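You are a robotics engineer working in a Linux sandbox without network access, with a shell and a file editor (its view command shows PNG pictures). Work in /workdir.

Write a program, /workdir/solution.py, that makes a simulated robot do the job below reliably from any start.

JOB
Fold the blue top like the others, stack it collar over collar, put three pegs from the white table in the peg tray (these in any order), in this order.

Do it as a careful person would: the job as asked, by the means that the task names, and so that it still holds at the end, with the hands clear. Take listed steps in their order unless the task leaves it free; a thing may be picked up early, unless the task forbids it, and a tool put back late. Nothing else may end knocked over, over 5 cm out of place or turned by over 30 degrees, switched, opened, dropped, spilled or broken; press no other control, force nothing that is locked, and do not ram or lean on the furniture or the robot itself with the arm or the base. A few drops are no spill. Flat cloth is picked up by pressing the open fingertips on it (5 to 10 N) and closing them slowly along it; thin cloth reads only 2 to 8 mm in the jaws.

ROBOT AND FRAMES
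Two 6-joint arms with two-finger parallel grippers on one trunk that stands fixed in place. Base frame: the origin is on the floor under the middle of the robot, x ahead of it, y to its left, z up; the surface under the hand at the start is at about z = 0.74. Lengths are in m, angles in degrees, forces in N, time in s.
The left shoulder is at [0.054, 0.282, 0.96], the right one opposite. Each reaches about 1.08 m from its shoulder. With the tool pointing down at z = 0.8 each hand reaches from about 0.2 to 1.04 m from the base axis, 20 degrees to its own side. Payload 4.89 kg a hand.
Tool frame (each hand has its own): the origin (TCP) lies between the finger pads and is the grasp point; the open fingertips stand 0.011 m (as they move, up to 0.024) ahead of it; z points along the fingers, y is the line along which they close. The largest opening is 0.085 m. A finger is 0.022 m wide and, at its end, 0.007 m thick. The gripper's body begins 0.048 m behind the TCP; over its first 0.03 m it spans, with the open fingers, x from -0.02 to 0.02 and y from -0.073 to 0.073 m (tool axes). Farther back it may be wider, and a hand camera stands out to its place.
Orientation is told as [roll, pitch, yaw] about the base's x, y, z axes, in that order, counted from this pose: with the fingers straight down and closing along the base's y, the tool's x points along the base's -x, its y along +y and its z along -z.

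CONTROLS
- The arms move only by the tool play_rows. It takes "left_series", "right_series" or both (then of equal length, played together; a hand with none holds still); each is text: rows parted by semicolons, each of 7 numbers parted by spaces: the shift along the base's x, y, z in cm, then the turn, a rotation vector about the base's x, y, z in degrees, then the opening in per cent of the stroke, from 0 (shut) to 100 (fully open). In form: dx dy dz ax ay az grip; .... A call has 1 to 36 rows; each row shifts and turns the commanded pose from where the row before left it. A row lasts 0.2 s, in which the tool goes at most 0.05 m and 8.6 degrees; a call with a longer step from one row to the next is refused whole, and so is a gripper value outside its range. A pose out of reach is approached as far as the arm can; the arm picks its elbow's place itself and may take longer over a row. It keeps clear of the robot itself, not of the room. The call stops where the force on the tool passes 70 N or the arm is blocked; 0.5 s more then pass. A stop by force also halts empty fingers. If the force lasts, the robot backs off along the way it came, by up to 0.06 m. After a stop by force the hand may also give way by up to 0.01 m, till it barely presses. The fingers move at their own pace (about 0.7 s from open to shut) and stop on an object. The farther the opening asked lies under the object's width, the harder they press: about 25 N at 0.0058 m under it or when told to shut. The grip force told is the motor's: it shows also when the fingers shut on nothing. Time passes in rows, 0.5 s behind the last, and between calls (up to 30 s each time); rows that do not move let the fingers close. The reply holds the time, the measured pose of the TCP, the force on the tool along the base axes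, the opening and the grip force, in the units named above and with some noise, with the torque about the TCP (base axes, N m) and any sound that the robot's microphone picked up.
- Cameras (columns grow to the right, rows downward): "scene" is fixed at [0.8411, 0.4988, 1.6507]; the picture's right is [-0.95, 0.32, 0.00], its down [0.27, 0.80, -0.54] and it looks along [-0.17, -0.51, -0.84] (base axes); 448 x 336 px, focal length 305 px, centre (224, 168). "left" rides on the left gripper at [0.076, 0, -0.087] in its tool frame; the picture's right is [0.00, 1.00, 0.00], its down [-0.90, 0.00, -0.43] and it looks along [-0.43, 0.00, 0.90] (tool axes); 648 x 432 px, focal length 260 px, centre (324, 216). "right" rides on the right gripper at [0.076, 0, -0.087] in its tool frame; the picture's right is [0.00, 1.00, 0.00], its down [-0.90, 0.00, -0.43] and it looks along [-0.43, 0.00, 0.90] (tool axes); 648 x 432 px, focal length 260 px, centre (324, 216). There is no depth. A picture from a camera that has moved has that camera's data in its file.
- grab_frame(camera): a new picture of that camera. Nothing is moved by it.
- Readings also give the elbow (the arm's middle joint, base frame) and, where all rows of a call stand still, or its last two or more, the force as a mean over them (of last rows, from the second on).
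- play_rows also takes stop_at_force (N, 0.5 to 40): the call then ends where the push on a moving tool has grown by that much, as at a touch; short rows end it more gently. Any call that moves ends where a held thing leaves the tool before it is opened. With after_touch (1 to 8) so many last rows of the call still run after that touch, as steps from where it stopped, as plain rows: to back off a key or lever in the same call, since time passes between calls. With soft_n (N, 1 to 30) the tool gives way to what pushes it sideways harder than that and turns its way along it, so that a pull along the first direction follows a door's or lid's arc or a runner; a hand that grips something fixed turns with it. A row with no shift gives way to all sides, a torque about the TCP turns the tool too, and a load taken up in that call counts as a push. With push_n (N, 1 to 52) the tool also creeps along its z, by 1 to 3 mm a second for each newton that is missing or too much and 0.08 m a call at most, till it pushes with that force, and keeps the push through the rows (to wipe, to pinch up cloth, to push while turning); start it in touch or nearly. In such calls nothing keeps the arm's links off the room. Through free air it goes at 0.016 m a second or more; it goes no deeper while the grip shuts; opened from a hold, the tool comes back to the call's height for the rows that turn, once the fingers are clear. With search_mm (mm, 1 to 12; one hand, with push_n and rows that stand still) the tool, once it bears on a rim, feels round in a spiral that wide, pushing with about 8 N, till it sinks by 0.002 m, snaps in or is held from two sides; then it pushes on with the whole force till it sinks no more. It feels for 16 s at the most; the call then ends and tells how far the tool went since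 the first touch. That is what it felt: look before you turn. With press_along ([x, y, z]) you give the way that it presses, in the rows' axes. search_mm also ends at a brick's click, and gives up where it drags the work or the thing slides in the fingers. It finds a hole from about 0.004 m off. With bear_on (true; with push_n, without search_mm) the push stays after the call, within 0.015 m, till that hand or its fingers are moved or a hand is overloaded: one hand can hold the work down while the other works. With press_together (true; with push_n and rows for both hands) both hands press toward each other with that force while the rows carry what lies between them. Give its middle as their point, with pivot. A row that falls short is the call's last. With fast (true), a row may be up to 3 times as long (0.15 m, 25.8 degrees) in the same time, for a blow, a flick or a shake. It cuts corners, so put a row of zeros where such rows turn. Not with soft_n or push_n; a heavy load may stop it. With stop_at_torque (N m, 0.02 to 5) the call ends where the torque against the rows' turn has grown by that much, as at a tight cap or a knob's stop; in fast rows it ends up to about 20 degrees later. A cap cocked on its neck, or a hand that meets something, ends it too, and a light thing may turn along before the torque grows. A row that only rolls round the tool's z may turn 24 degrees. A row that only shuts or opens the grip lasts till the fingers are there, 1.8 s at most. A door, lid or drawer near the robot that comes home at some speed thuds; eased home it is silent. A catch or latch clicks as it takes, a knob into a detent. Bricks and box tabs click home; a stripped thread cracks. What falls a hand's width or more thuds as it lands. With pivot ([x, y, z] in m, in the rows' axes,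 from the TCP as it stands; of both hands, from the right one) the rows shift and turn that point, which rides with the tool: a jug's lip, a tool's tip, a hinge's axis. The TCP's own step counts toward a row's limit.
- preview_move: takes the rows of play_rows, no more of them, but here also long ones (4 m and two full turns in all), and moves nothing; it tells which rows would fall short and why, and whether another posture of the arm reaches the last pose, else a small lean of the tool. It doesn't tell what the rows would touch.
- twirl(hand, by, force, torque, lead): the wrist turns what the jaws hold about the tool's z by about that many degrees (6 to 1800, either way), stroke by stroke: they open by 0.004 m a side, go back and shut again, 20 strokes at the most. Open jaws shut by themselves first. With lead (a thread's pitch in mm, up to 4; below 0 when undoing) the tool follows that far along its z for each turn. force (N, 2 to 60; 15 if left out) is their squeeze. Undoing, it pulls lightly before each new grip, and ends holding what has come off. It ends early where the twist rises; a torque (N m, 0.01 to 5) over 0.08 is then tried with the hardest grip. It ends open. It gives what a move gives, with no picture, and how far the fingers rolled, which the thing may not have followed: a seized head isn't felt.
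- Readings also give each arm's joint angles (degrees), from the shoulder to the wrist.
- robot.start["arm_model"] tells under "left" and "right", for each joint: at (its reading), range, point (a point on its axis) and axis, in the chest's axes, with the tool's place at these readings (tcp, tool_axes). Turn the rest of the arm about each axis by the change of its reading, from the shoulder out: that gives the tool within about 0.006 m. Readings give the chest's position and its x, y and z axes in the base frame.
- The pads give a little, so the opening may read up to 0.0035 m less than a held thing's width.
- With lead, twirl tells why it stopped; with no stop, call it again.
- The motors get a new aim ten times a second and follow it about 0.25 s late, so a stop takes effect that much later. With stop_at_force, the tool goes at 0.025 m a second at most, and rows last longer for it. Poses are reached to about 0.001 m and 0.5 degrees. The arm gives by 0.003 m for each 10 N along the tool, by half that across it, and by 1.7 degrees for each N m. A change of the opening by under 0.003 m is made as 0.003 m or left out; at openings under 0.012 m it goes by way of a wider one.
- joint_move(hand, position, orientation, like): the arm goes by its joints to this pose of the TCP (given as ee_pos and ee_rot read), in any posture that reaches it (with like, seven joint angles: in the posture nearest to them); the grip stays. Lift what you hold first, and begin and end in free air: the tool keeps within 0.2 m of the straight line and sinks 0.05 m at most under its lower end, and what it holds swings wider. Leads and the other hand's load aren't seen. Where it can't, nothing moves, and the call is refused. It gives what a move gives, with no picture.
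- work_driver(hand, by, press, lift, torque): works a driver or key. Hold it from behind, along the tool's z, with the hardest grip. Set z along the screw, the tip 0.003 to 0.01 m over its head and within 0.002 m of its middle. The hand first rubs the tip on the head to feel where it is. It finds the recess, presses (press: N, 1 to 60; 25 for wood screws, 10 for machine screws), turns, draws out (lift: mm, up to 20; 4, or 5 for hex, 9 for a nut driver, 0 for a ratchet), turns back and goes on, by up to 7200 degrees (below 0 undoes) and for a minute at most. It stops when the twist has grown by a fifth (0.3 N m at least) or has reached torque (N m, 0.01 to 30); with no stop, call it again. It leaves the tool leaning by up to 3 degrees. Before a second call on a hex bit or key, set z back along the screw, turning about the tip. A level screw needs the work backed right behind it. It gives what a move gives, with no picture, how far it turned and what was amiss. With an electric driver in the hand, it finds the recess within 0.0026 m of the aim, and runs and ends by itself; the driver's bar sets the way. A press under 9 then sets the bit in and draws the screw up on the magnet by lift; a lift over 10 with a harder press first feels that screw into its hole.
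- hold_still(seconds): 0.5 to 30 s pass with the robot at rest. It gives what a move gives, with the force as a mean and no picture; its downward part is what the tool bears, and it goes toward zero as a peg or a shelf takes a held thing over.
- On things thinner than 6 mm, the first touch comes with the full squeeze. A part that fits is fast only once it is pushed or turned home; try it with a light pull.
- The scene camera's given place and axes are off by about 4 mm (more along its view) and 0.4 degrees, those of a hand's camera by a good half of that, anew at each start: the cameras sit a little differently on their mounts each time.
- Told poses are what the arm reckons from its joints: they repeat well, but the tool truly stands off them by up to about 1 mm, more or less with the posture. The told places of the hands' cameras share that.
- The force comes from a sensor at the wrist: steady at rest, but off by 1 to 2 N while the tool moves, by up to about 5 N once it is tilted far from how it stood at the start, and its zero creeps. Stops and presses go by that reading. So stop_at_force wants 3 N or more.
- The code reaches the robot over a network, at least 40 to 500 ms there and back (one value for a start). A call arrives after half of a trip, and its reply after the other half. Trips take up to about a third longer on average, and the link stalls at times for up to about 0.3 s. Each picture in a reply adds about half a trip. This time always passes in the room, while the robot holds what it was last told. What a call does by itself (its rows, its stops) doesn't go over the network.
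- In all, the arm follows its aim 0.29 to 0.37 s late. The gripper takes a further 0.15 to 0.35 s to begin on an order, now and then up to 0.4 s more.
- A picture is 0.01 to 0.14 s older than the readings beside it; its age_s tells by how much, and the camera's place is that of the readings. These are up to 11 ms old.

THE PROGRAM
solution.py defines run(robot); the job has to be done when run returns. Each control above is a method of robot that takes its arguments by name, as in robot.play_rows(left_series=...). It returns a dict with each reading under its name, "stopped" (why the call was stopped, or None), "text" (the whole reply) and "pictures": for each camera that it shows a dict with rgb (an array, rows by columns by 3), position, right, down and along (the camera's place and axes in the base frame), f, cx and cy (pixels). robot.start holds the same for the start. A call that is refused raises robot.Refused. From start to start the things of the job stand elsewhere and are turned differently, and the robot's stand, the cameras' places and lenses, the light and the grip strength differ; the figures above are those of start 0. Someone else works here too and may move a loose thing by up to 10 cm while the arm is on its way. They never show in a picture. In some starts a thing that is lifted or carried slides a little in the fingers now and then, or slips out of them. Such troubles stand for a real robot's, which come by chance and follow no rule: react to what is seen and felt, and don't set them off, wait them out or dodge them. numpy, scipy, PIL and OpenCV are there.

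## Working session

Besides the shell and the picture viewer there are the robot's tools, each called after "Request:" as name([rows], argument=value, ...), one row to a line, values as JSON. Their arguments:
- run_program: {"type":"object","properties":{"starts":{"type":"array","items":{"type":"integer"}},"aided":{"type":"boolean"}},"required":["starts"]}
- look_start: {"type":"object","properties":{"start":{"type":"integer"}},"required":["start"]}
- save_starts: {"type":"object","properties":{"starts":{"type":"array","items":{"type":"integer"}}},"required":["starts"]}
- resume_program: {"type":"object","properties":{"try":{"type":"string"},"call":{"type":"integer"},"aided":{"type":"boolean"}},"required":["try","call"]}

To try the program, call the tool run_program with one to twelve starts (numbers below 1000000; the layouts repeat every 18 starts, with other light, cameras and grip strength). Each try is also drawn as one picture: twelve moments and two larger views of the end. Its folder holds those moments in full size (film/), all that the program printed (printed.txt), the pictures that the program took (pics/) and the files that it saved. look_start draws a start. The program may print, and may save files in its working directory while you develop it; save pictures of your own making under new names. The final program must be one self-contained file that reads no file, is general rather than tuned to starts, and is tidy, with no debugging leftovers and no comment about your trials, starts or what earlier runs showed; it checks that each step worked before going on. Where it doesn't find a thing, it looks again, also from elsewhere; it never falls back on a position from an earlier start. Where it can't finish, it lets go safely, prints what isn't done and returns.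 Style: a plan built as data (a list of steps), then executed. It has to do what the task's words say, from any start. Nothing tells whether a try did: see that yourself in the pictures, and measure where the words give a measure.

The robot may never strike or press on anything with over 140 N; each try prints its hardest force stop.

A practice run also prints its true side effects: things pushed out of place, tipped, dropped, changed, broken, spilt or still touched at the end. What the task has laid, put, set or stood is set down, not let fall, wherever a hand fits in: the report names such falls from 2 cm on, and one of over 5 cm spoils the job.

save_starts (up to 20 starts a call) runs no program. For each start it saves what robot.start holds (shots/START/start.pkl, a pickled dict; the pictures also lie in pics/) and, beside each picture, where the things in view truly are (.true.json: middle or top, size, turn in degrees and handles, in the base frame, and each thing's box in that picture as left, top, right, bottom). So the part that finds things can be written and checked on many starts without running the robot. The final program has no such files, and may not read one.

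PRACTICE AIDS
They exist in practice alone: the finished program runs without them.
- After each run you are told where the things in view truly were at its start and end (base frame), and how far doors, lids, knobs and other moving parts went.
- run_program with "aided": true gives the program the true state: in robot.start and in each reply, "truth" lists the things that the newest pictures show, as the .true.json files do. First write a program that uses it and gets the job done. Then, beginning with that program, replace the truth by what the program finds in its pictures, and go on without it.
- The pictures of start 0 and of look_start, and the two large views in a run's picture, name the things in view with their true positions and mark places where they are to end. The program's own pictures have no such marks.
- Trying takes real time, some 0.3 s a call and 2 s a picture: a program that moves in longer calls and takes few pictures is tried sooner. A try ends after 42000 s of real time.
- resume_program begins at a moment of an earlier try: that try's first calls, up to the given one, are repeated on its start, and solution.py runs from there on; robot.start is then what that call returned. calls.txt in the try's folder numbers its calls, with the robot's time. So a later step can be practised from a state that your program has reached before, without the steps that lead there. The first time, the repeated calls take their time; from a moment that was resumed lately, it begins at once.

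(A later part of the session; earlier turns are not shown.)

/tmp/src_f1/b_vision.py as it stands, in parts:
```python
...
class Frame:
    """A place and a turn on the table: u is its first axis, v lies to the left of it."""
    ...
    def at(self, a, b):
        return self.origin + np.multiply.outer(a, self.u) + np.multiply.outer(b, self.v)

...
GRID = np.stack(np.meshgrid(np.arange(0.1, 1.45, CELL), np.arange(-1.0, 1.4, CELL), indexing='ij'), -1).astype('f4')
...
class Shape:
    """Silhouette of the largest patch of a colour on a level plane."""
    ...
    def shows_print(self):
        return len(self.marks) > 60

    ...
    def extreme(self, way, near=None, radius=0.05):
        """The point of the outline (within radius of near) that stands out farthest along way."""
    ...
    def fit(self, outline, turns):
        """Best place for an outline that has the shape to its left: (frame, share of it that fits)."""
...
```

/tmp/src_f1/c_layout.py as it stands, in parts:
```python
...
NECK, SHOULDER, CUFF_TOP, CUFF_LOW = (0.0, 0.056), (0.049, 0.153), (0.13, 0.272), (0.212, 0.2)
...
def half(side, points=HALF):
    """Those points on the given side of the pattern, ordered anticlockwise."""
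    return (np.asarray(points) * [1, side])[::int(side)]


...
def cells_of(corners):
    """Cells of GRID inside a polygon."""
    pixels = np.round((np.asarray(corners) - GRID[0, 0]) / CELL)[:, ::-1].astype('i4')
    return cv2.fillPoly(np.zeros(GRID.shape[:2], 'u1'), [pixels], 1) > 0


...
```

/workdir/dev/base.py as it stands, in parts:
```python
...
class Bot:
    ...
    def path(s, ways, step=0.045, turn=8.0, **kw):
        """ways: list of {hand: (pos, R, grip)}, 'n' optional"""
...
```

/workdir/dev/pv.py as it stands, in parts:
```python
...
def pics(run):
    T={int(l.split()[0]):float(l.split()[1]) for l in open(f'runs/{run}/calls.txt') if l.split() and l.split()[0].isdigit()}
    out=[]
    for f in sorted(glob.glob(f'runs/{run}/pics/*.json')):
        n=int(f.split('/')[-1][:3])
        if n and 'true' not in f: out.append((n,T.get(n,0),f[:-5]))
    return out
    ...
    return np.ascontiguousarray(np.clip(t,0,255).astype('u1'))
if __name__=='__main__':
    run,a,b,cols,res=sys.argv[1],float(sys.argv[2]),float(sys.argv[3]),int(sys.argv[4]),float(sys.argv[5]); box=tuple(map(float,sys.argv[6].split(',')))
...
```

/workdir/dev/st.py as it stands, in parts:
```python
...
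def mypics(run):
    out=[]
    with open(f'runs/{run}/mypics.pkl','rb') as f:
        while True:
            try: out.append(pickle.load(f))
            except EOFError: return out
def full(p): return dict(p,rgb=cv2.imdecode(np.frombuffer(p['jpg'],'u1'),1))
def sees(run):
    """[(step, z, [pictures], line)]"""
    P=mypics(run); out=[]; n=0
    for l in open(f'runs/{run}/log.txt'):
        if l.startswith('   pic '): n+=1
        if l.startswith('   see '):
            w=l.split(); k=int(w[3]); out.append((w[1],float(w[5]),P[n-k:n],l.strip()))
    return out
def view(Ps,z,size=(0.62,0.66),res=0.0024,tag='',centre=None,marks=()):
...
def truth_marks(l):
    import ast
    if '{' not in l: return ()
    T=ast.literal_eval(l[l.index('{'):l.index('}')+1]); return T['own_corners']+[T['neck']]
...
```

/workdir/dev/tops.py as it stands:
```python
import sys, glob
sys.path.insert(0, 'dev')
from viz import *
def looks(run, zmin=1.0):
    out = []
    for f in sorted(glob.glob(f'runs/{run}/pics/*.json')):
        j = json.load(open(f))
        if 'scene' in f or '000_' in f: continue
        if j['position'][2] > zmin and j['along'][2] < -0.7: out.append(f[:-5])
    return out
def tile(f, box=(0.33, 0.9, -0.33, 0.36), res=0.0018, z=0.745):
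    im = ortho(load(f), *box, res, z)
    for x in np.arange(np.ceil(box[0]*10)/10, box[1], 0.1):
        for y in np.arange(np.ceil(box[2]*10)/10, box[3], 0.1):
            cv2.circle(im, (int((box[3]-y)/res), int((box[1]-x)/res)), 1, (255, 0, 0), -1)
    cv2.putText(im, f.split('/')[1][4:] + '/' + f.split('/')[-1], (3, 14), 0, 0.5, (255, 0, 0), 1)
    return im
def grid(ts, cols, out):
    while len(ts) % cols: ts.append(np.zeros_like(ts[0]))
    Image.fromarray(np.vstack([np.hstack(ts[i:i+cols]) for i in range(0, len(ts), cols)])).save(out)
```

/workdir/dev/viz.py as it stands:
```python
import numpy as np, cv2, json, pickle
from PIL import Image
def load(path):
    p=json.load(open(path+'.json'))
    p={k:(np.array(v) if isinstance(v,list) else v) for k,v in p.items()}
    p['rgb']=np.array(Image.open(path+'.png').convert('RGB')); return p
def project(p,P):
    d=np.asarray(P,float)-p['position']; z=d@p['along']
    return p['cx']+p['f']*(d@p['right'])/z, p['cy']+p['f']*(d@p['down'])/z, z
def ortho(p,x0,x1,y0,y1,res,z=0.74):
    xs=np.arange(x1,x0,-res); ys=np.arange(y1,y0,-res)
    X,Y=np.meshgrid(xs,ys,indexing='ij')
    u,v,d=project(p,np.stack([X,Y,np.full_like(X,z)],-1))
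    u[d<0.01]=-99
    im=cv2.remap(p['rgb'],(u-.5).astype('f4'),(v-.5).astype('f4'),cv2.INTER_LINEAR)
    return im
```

View /tmp/a.png

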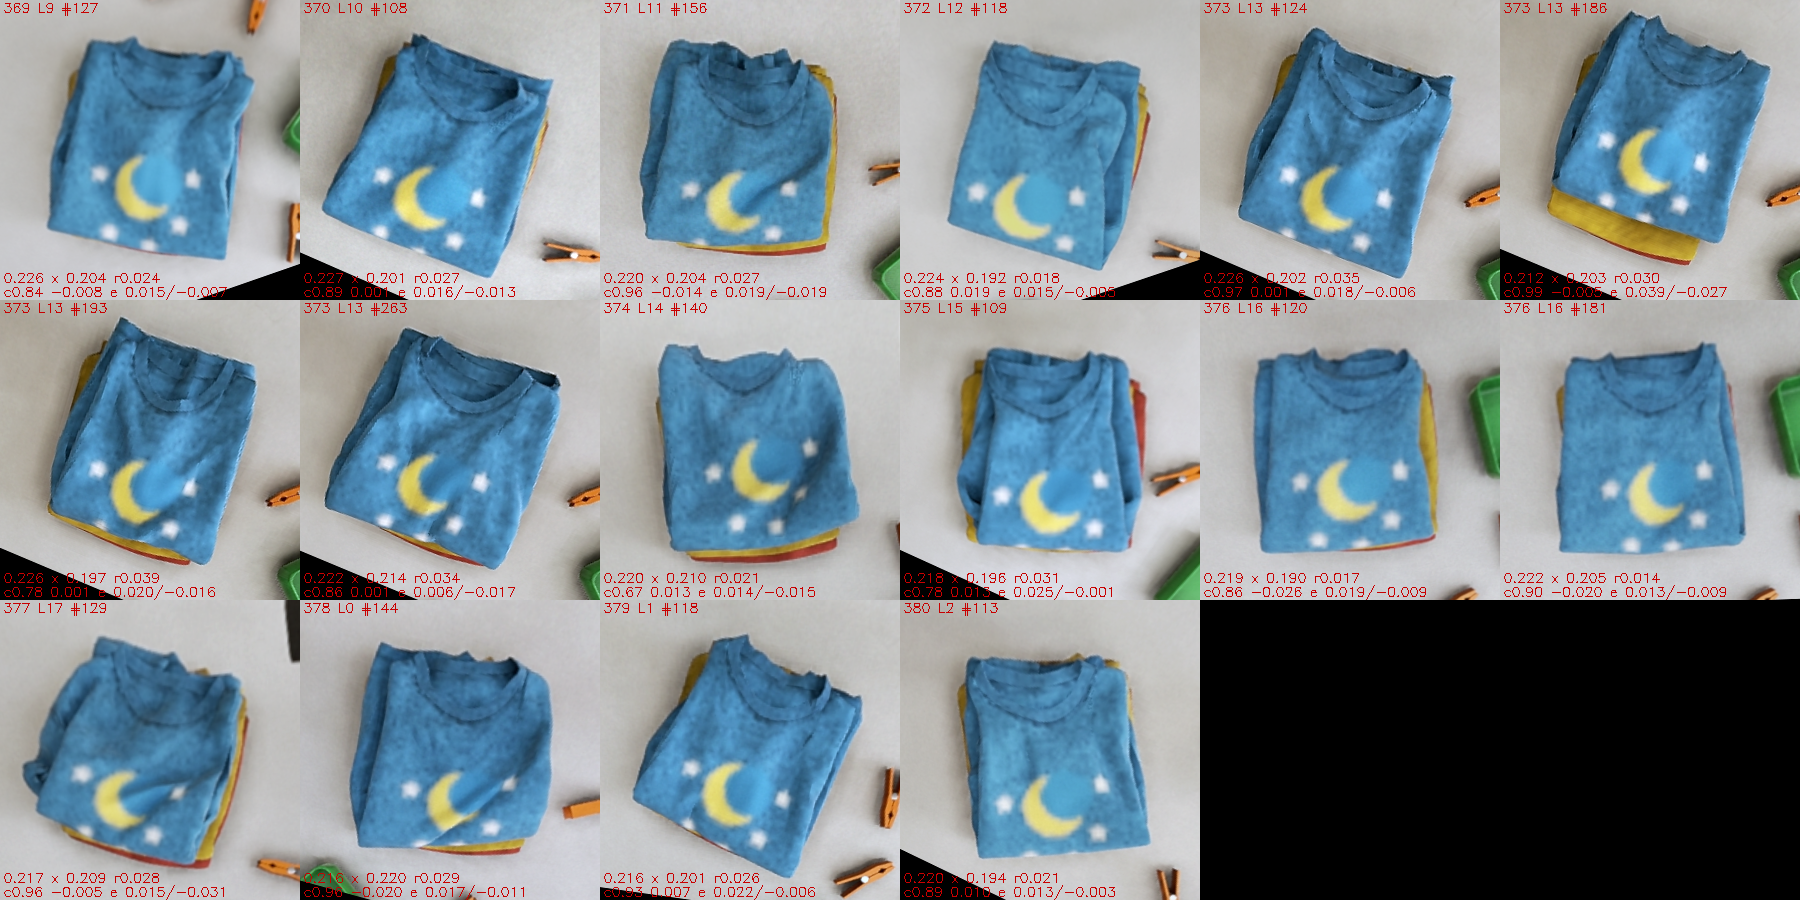

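```bash
cd /workdir; ls runs/*/mypics.pkl | cut -d/ -f2 | cut -d_ -f1 | sort | uniq -c; python3 - <<'E'
import sys,glob; sys.path.insert(0,'dev')
from st import *
ts=[]
for r in ['019_start277','018_start255','018_start263','018_start266']:
    L=[x for x in sees(r) if x[0] in('take_corner','take_opposite_corner','take_sleeves','lay_by_sleeves','lay_by_hem') and not (x[0]=='take_corner' and x[1]>0.77)]
    if r[-3:] in ('263','266'): L=L[5:]
    for t,z,p,l in L: ts.append(view(p,z,(0.7,0.7),0.003,f'{r[9:]} {t[:13]} n{len(p)}',marks=truth_marks(l)))
print(len(ts)); h,w=ts[0].shape[:2]; grid([cv2.resize(t,(w,h)) for t in ts],8,'/tmp/b.png')
E
```

```text
     12 016
     12 017
     12 018
     12 019
61
```

View /tmp/b.png

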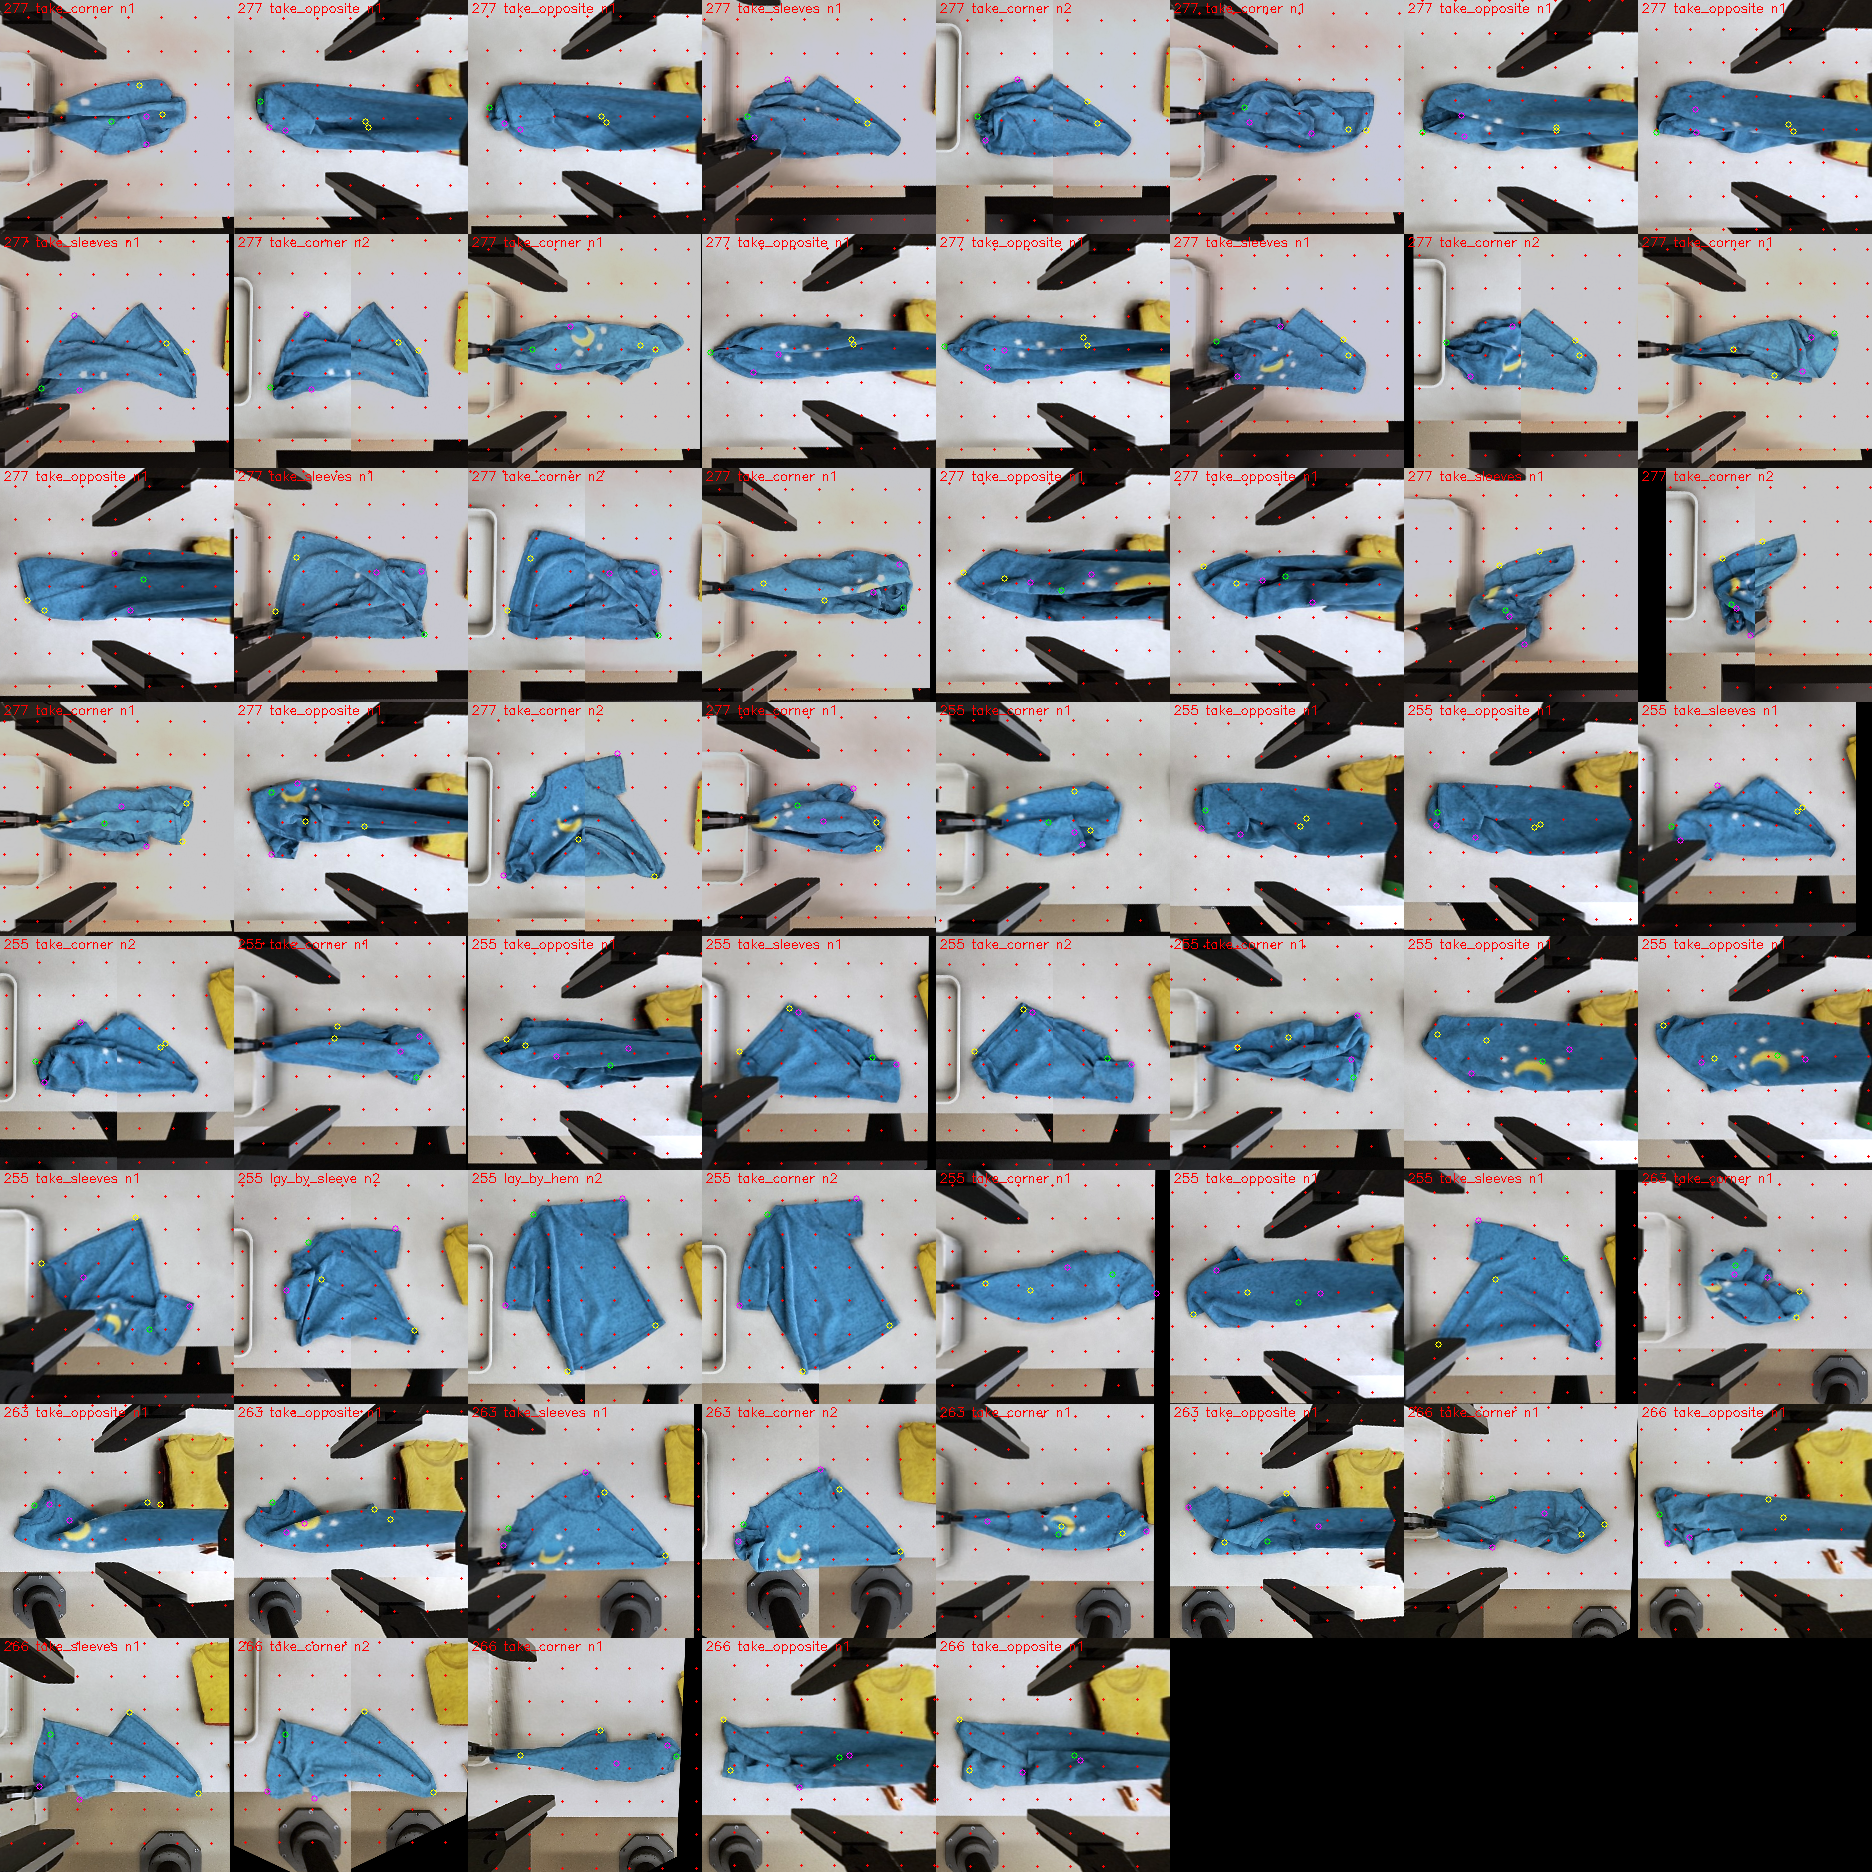

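```bash
cd /workdir; python3 - <<'E'
import sys,glob; sys.path.insert(0,'dev')
from st import *
ts=[]
for r in ['019_start270','019_start275','019_start285','019_start302']:
    L=[x for x in sees(r) if x[0] in('take_corner','take_opposite_corner','take_sleeves','lay_by_sleeves','lay_by_hem') and not (x[0]=='take_corner' and x[1]>0.77)]
    for t,z,p,l in L: ts.append(view(p,z,(0.7,0.7),0.003,f'{r[9:]} {t[:13]} n{len(p)}',marks=truth_marks(l)))
print(len(ts)); h,w=ts[0].shape[:2]; grid([cv2.resize(t,(w,h)) for t in ts],8,'/tmp/b.png')
E
python3 dev/pv.py 020_start377 0 2000 12 0.0045 0.45,1.2,-0.3,0.5; cp /tmp/a.png /tmp/c.png; python3 -c "
import cv2; print(cv2.imread('/tmp/c.png').shape)"
```

```text
34
(1002, 2136, 3)
```

View /tmp/b.png

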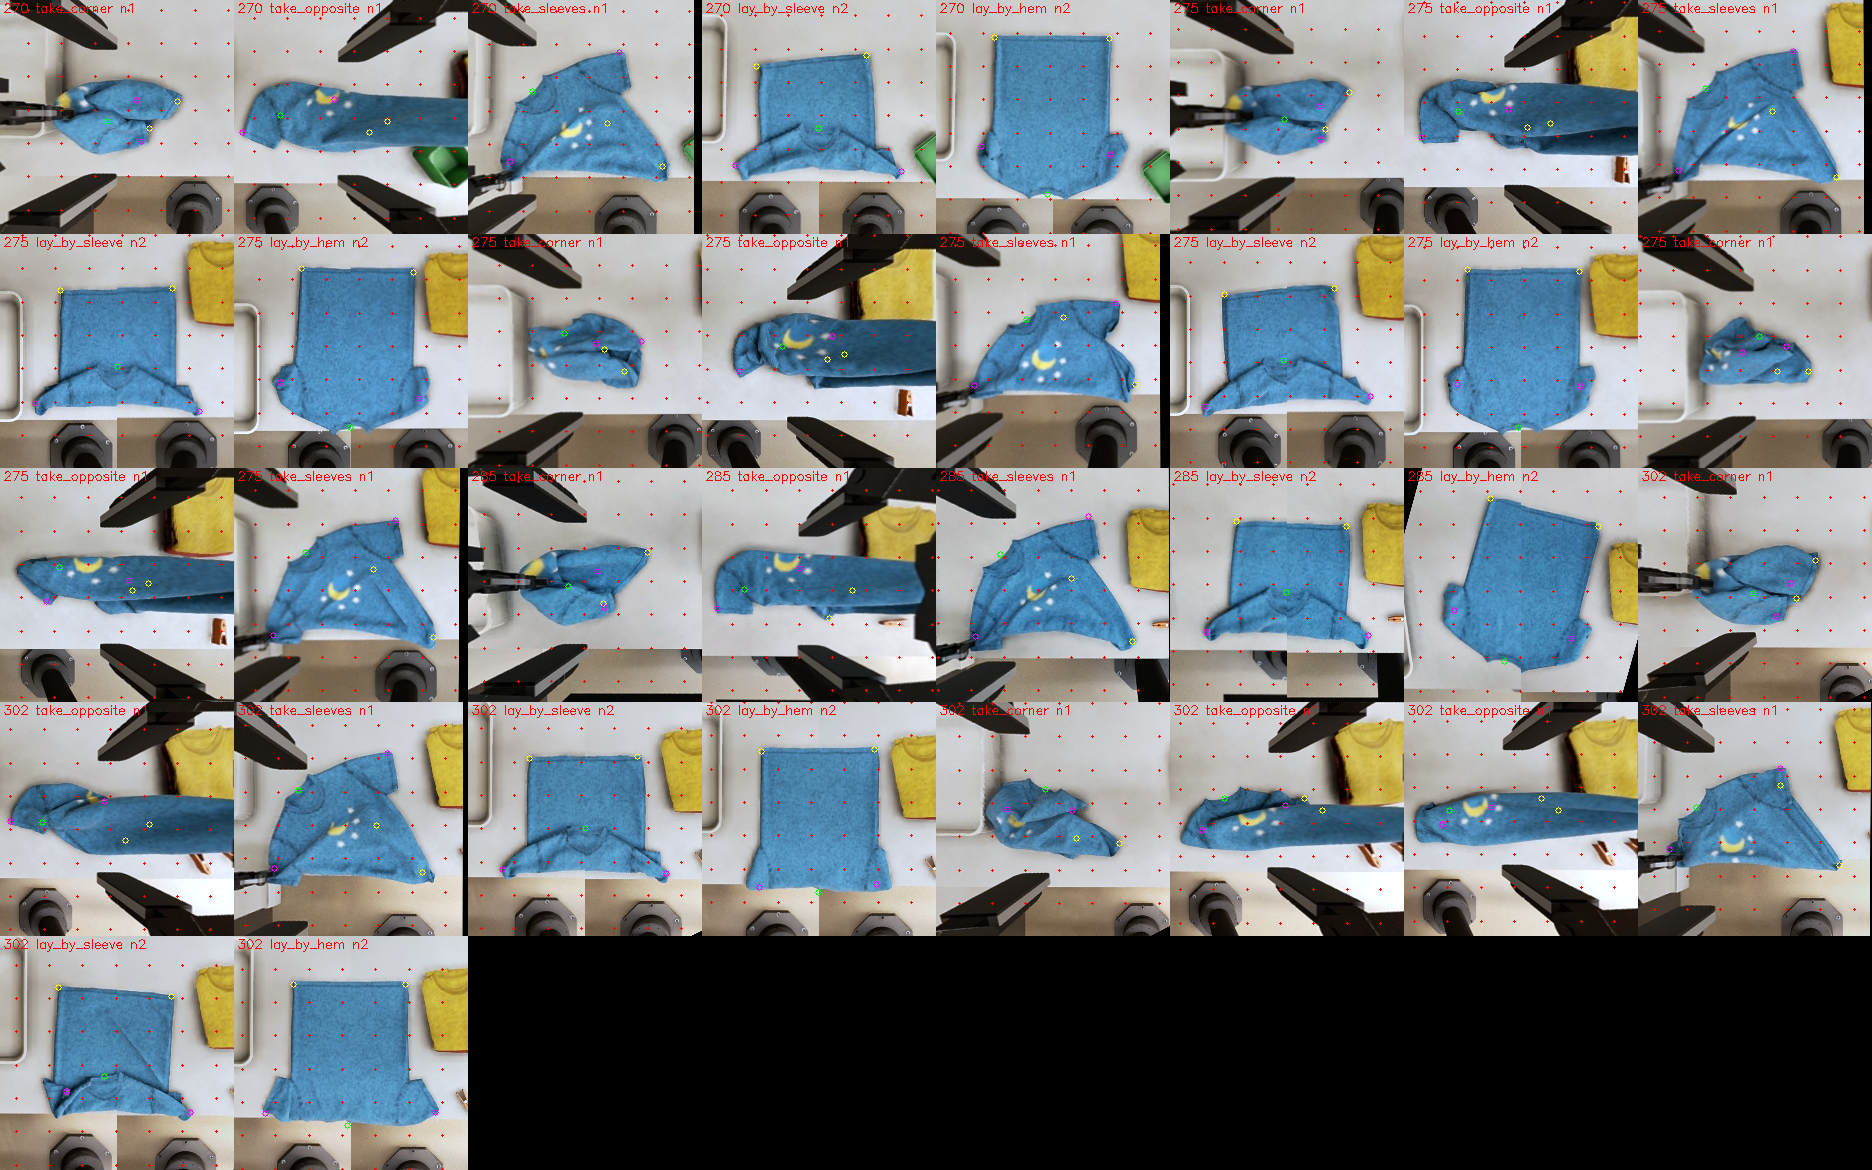

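View /tmp/c.png

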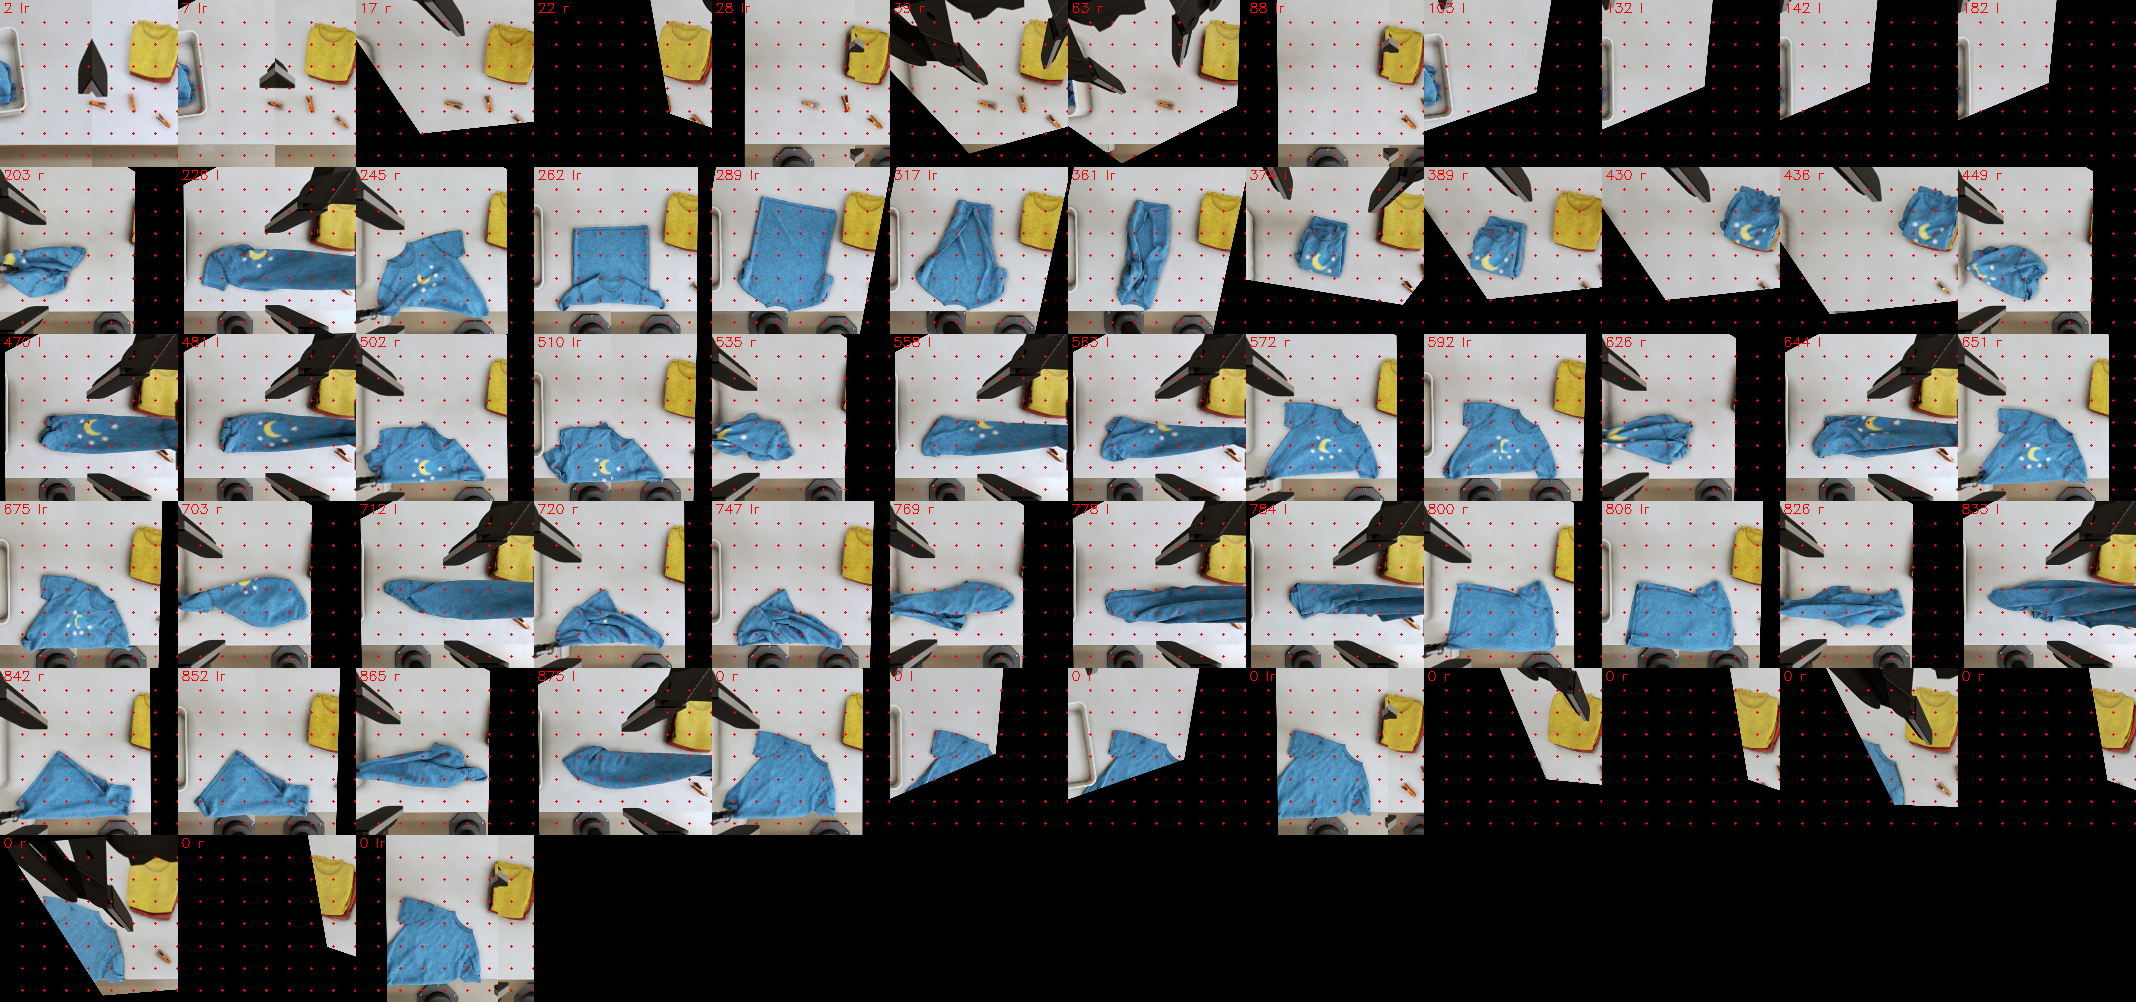

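```bash
cd /workdir; python3 - <<'E'
import sys,glob,re
for r in ('015','016','017','018','019'):
    for d in sorted(glob.glob(f'runs/{r}_start*')):
        L=open(d+'/log.txt').read().splitlines()
        out=[]; cur={}; w={'l':0,'r':0}
        for l in L:
            if l.startswith('   mv'):
                for h,x in re.findall(r'\| (\w) .*? w([\d.]+)',l): w[h]=float(x)
            if l.startswith('DONE take_corner'): cur={'r':w['r']}
            if l.startswith('DONE take_opposite'): cur['l']=w['l']; cur['r2']=w['r']
            if l.startswith(('DONE take_sleeves','FAILED take_sleeves')): out.append('%s r%.1f/%.1f l%.1f'%('ok  ' if l[0]=='D' else 'FAIL',cur.get('r',0)*1000,cur.get('r2',0)*1000,cur.get('l',0)*1000))
        print(d[5:],' | '.join(out))
E
```

```text
015_start18 ok   r3.2/2.8 l3.7
015_start217 ok   r2.7/2.7 l2.3
015_start22 ok   r3.9/3.9 l2.8
015_start23 ok   r2.3/2.3 l2.6
015_start24 ok   r2.4/2.4 l2.8
015_start25 ok   r2.9/2.9 l2.9
015_start28 ok   r3.9/3.3 l2.7
015_start30 ok   r3.6/3.6 l2.9
015_start32 ok   r2.3/2.3 l2.3
015_start33 ok   r4.4/4.4 l3.6
015_start34 ok   r3.2/3.2 l3.6
015_start35 ok   r2.3/2.3 l2.9
016_start20 ok   r2.8/2.8 l3.9
016_start21 ok   r2.3/2.3 l3.6
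016_start26 ok   r2.8/2.8 l2.4
016_start27 ok   r3.2/2.9 l2.3
016_start29 ok   r2.8/2.8 l3.2
016_start31 ok   r2.3/2.3 l3.5
016_start36 ok   r3.6/3.1 l3.6
016_start40 ok   r4.8/4.4 l4.1
016_start41 ok   r4.3/4.3 l2.5
016_start42 ok   r3.2/3.2 l3.6
016_start46 ok   r3.2/3.2 l2.3
016_start50 ok   r2.8/2.8 l3.1
017_start235 ok   r2.8/2.8 l3.1
017_start43 ok   r4.7/4.3 l3.2
017_start47 ok   r2.7/2.3 l2.7
017_start48 ok   r2.4/2.4 l3.2
017_start51 ok   r3.6/3.6 l2.0
017_start52 ok   r2.9/2.9 l2.9
017_start53 ok   r2.2/2.2 l3.6
017_start54 ok   r3.5/3.5 l2.5
017_start59 ok   r3.5/3.3 l4.0
017_start60 ok   r2.8/2.8 l2.8
017_start64 ok   r2.7/2.5 l4.0
017_start68 ok   r3.6/2.5 l3.6
018_start252 ok   r2.8/2.5 l2.8 | ok   r3.1/2.8 l3.7
018_start254 ok   r3.2/2.9 l2.5 | ok   r3.2/2.9 l4.0
018_start255 FAIL r2.9/2.9 l4.3 | FAIL r3.2/3.2 l3.6 | ok   r2.9/2.5 l2.5 | ok   r3.2/2.9 l3.2
018_start257 ok   r4.1/4.1 l3.1 | ok   r4.1/4.1 l4.1
018_start258 ok   r3.9/3.1 l3.9 | ok   r3.9/3.9 l3.1
018_start259 ok   r3.3/2.6 l2.3 | ok   r5.0/4.0 l2.6
018_start261 ok   r2.9/2.9 l2.9 | ok   r2.0/2.0 l3.6
018_start262 ok   r2.7/2.4 l2.7 | ok   r4.4/3.6 l3.2
018_start263 ok   r3.1/2.9 l3.1 | FAIL r3.1/2.4 l5.3
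018_start265 ok   r3.1/3.1 l3.5 | ok   r4.3/4.3 l3.1
018_start266 ok   r2.3/2.3 l3.7 | FAIL r2.8/2.8 l3.7
018_start268 ok   r3.2/2.8 l2.8 | ok   r2.8/2.4 l4.1
019_start270 ok   r2.3/2.3 l2.7
019_start273 ok   r4.0/3.6 l3.6
019_start274 ok   r3.2/3.2 l3.6
019_start275 ok   r3.2/2.7 l2.4 | ok   r5.3/4.8 l2.4 | ok   r6.0/6.0 l3.6
019_start276 ok   r2.0/2.0 l2.0
019_start277 FAIL r3.5/3.5 l6.6 | FAIL r3.5/2.8 l3.5 | FAIL r3.5/3.2 l3.5 | FAIL r4.6/3.8 l3.8 | FAIL r4.9/3.5 l3.5 | FAIL r3.5/3.2 l3.8
019_start278 ok   r3.2/2.7 l4.5
019_start283 ok   r2.3/2.3 l2.9
019_start284 ok   r3.6/3.3 l4.0
019_start285 ok   r3.0/3.0 l3.0
019_start302 ok   r3.6/3.6 l3.6 | ok   r4.8/3.2 l4.8
019_start320 ok   r3.2/2.9 l3.6 | ok   r3.6/3.6 l4.0
```

```bash
cd /workdir; cat > dev/ds.py <<'E'
"""Builds /tmp/ds.pkl: silhouettes of the lying top with the true corners."""
import sys,glob,pickle; sys.path.insert(0,'/workdir/dev')
from st import *
import pv
D=[]
def pack(tag,Ps,marks):
    s=S.Shape(Ps,S.blue,0.745)
    if s.area<0.03: return
    c=(s.points.min(0)+s.points.max(0))/2; box=(c[0]-.35,c[0]+.35-1e-6,c[1]-.35,c[1]+.35-1e-6); res=0.003
    T=[ortho(p,*box,res,0.745).astype('f4') for p in Ps]; T=[t*200/np.percentile(p['rgb'].reshape(-1,3),75,axis=0) for t,p in zip(T,Ps)]
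    if len(T)==2: w=T[0].shape[1]//2; im=np.hstack([T[0][:,:w],T[1][:,w:]])
    else: im=T[0]
    D.append(dict(tag=tag,rim=s.rim,marks=s.marks,truth=marks,im=np.clip(im,0,255).astype('u1'),box=box))
for d in sorted(glob.glob('runs/*/mypics.pkl')):
    r=d.split('/')[1]
    for t,z,p,l in sees(r):
        if t in('take_sleeves','lay_by_sleeves','lay_by_hem') or (t=='take_corner' and len(p)==2): pack(f'{r[9:]} {t}',[full(q) for q in p],truth_marks(l))
for r in ('020_start377','020_start378'):
    P=pv.pics(r)
    for k,(n,t,f) in enumerate(P[:-1]):
        if P[k+1][0]==n+1 and k>30:
            Ps=[{a:(np.array(v) if a in('position','right','down','along') else v) for a,v in load(x).items()} for x in (f,P[k+1][2])]
            pack(f'{r[9:]} #{n}',Ps,())
pickle.dump(D,open('/tmp/ds.pkl','wb')); print(len(D))
E
time python3 dev/ds.py
```

```text
200
real	0m34.953s
user	0m37.994s
sys	0m1.355s
```

```bash
cd /workdir; cat > dev/rc.py <<'E'
import sys,pickle; sys.path.insert(0,'/workdir/dev'); sys.path.insert(0,'/workdir')
import numpy as np, cv2, solution as S
from tops import grid
from multiprocessing import Pool
D=pickle.load(open('/tmp/ds.pkl','rb'))
def shape(d):
    keep=S.colour_map; S.colour_map=lambda *a:(S.cells_of(d['rim']).astype(float),np.ones(S.GRID.shape[:2],bool))
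    s=S.Shape([],S.blue,.74); S.colour_map=keep; s.marks=d['marks']; return s
def fits(i):
    top=shape(D[i]); return {side:top.fit(S.half(side,S.FLANK),range(0,360,9)) for side in (1,-1)}
def draw(d,tag,pts=(),lines=()):
    im=d['im'].copy(); b=d['box']; px=lambda p:(int((b[3]-p[1])/.003),int((b[1]-p[0])/.003))
    for i,m in enumerate(d['truth']): cv2.circle(im,px(m),2,[(255,255,0),(255,255,0),(255,0,0),(0,255,0),(255,255,255)][i],-1)
    for l,c in lines: cv2.polylines(im,[np.int32([px(p) for p in l])],False,c,1)
    for p,c in pts: cv2.circle(im,px(p),7,c,2)
    for k,t in enumerate(tag.split('\n')): cv2.putText(im,t,(3,12+13*k),0,0.42,(200,0,0),1)
    return cv2.resize(im,(233,233))
if __name__=='__main__':
    with Pool(2) as p: F=p.map(fits,range(len(D)))
    pickle.dump([{k:(f.origin,f.turn,s) for k,(f,s) in x.items()} for x in F],open('/tmp/fits.pkl','wb'))
E
time python3 dev/rc.py; python3 - <<'E'
import sys; sys.path.insert(0,'dev')
from rc import *
F=pickle.load(open('/tmp/fits.pkl','rb'))
import collections
R=collections.defaultdict(list)
for d,f in zip(D,F):
    if not d['truth']: continue
    top=shape(d); face=-1 if top.shows_print() else 1
    for side,(o,t,s) in f.items():
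        fr=S.Frame(o,t); tip=top.extreme(side*fr.v,fr.at(S.CUFF_TOP[0],side*S.CUFF_TOP[1]),0.06)
        hand=side*face; true=d['truth'][3 if hand>0 else 2][:2]; wrong=d['truth'][2 if hand>0 else 3][:2]
        k='good' if np.linalg.norm(tip-true)<0.08 else 'swap' if np.linalg.norm(tip-wrong)<0.08 else 'bad'
        R[d['tag'].split()[1],k].append(round(s,2))
for k in sorted(R): print(k,len(R[k]),*sorted(R[k]))
E
```

```text
('lay_by_hem', 'bad') 11 0.65 0.66 0.67 0.67 0.67 0.68 0.68 0.69 0.69 0.69 0.75
('lay_by_hem', 'good') 85 0.67 0.68 0.69 0.69 0.69 0.7 0.7 0.7 0.72 0.72 0.72 0.72 0.73 0.73 0.73 0.74 0.74 0.74 0.74 0.74 0.74 0.74 0.74 0.74 0.74 0.75 0.75 0.75 0.75 0.76 0.76 0.76 0.76 0.76 0.76 0.76 0.76 0.76 0.76 0.76 0.77 0.77 0.77 0.77 0.77 0.77 0.77 0.77 0.77 0.78 0.78 0.78 0.78 0.78 0.78 0.78 0.78 0.78 0.78 0.78 0.79 0.8 0.8 0.8 0.8 0.81 0.81 0.81 0.81 0.81 0.81 0.81 0.81 0.83 0.83 0.83 0.83 0.83 0.84 0.84 0.84 0.84 0.85 0.85 1.0
('lay_by_sleeves', 'bad') 102 0.62 0.63 0.63 0.63 0.64 0.64 0.64 0.64 0.65 0.65 0.65 0.65 0.65 0.65 0.65 0.65 0.65 0.65 0.65 0.65 0.65 0.65 0.65 0.65 0.65 0.65 0.65 0.65 0.65 0.66 0.66 0.66 0.66 0.66 0.66 0.66 0.66 0.66 0.67 0.67 0.67 0.67 0.67 0.67 0.67 0.67 0.67 0.67 0.67 0.67 0.67 0.67 0.67 0.67 0.67 0.67 0.67 0.67 0.67 0.67 0.67 0.67 0.67 0.67 0.67 0.67 0.67 0.67 0.67 0.67 0.67 0.68 0.68 0.68 0.68 0.68 0.68 0.68 0.68 0.68 0.68 0.69 0.69 0.69 0.69 0.69 0.69 0.69 0.69 0.69 0.69 0.69 0.69 0.69 0.7 0.7 0.7 0.71 0.71 0.71 0.72 0.76
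('lay_by_sleeves', 'good') 6 0.64 0.65 0.65 0.66 0.75 0.94
('lay_by_sleeves', 'swap') 6 0.62 0.66 0.69 0.69 0.72 0.74
('take_corner', 'bad') 15 0.56 0.59 0.6 0.6 0.61 0.62 0.63 0.65 0.65 0.65 0.65 0.65 0.69 0.69 0.72
('take_corner', 'good') 4 0.62 0.68 0.9 1.0
('take_corner', 'swap') 3 0.65 0.7 0.72
('take_sleeves', 'bad') 25 0.57 0.59 0.59 0.62 0.62 0.62 0.63 0.63 0.64 0.64 0.64 0.65 0.66 0.66 0.66 0.67 0.67 0.67 0.67 0.67 0.71 0.72 0.74 0.78 0.84
('take_sleeves', 'good') 113 0.56 0.58 0.59 0.59 0.6 0.6 0.61 0.61 0.61 0.63 0.63 0.63 0.63 0.63 0.63 0.64 0.64 0.64 0.64 0.64 0.64 0.65 0.65 0.65 0.65 0.65 0.65 0.65 0.65 0.66 0.66 0.66 0.66 0.66 0.67 0.67 0.67 0.67 0.67 0.67 0.68 0.68 0.69 0.69 0.69 0.7 0.71 0.71 0.72 0.72 0.72 0.73 0.73 0.74 0.74 0.75 0.76 0.76 0.76 0.77 0.88 0.89 0.89 0.89 0.9 0.91 0.91 0.92 0.92 0.92 0.93 0.93 0.94 0.94 0.95 0.95 0.95 0.96 0.96 0.96 0.96 0.96 0.97 0.97 0.97 0.97 0.97 0.97 0.98 0.98 0.99 0.99 0.99 0.99 0.99 0.99 0.99 0.99 0.99 0.99 0.99 1.0 1.0 1.0 1.0 1.0 1.0 1.0 1.0 1.0 1.0 1.0 1.0
('take_sleeves', 'swap') 2 0.63 0.69
real	0m39.387s
user	1m16.861s
sys	0m0.152s
```

```bash
cd /workdir; python3 - <<'E'
import sys; sys.path.insert(0,'dev')
from rc import *
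F=pickle.load(open('/tmp/fits.pkl','rb'))
ts=[]
for d,f in zip(D,F):
    kind=d['tag'].split()[1]; best=max(x[2] for x in f.values())
    if kind.startswith('#') or kind=='take_corner' or (kind=='take_sleeves' and best<0.92):
        top=shape(d); side=max(f,key=lambda k:f[k][2]); fr=S.Frame(*f[side][:2])
        ts.append(draw(d,d['tag']+'\n%.2f %.2f a%.3f m%d'%(f[1][2],f[-1][2],top.area,len(d['marks'])),lines=[(fr.at(*S.half(side,S.FLANK).T),(255,0,255))]))
print(len(ts)); grid(ts,8,'/tmp/a.png')
E
```

```text
51
```

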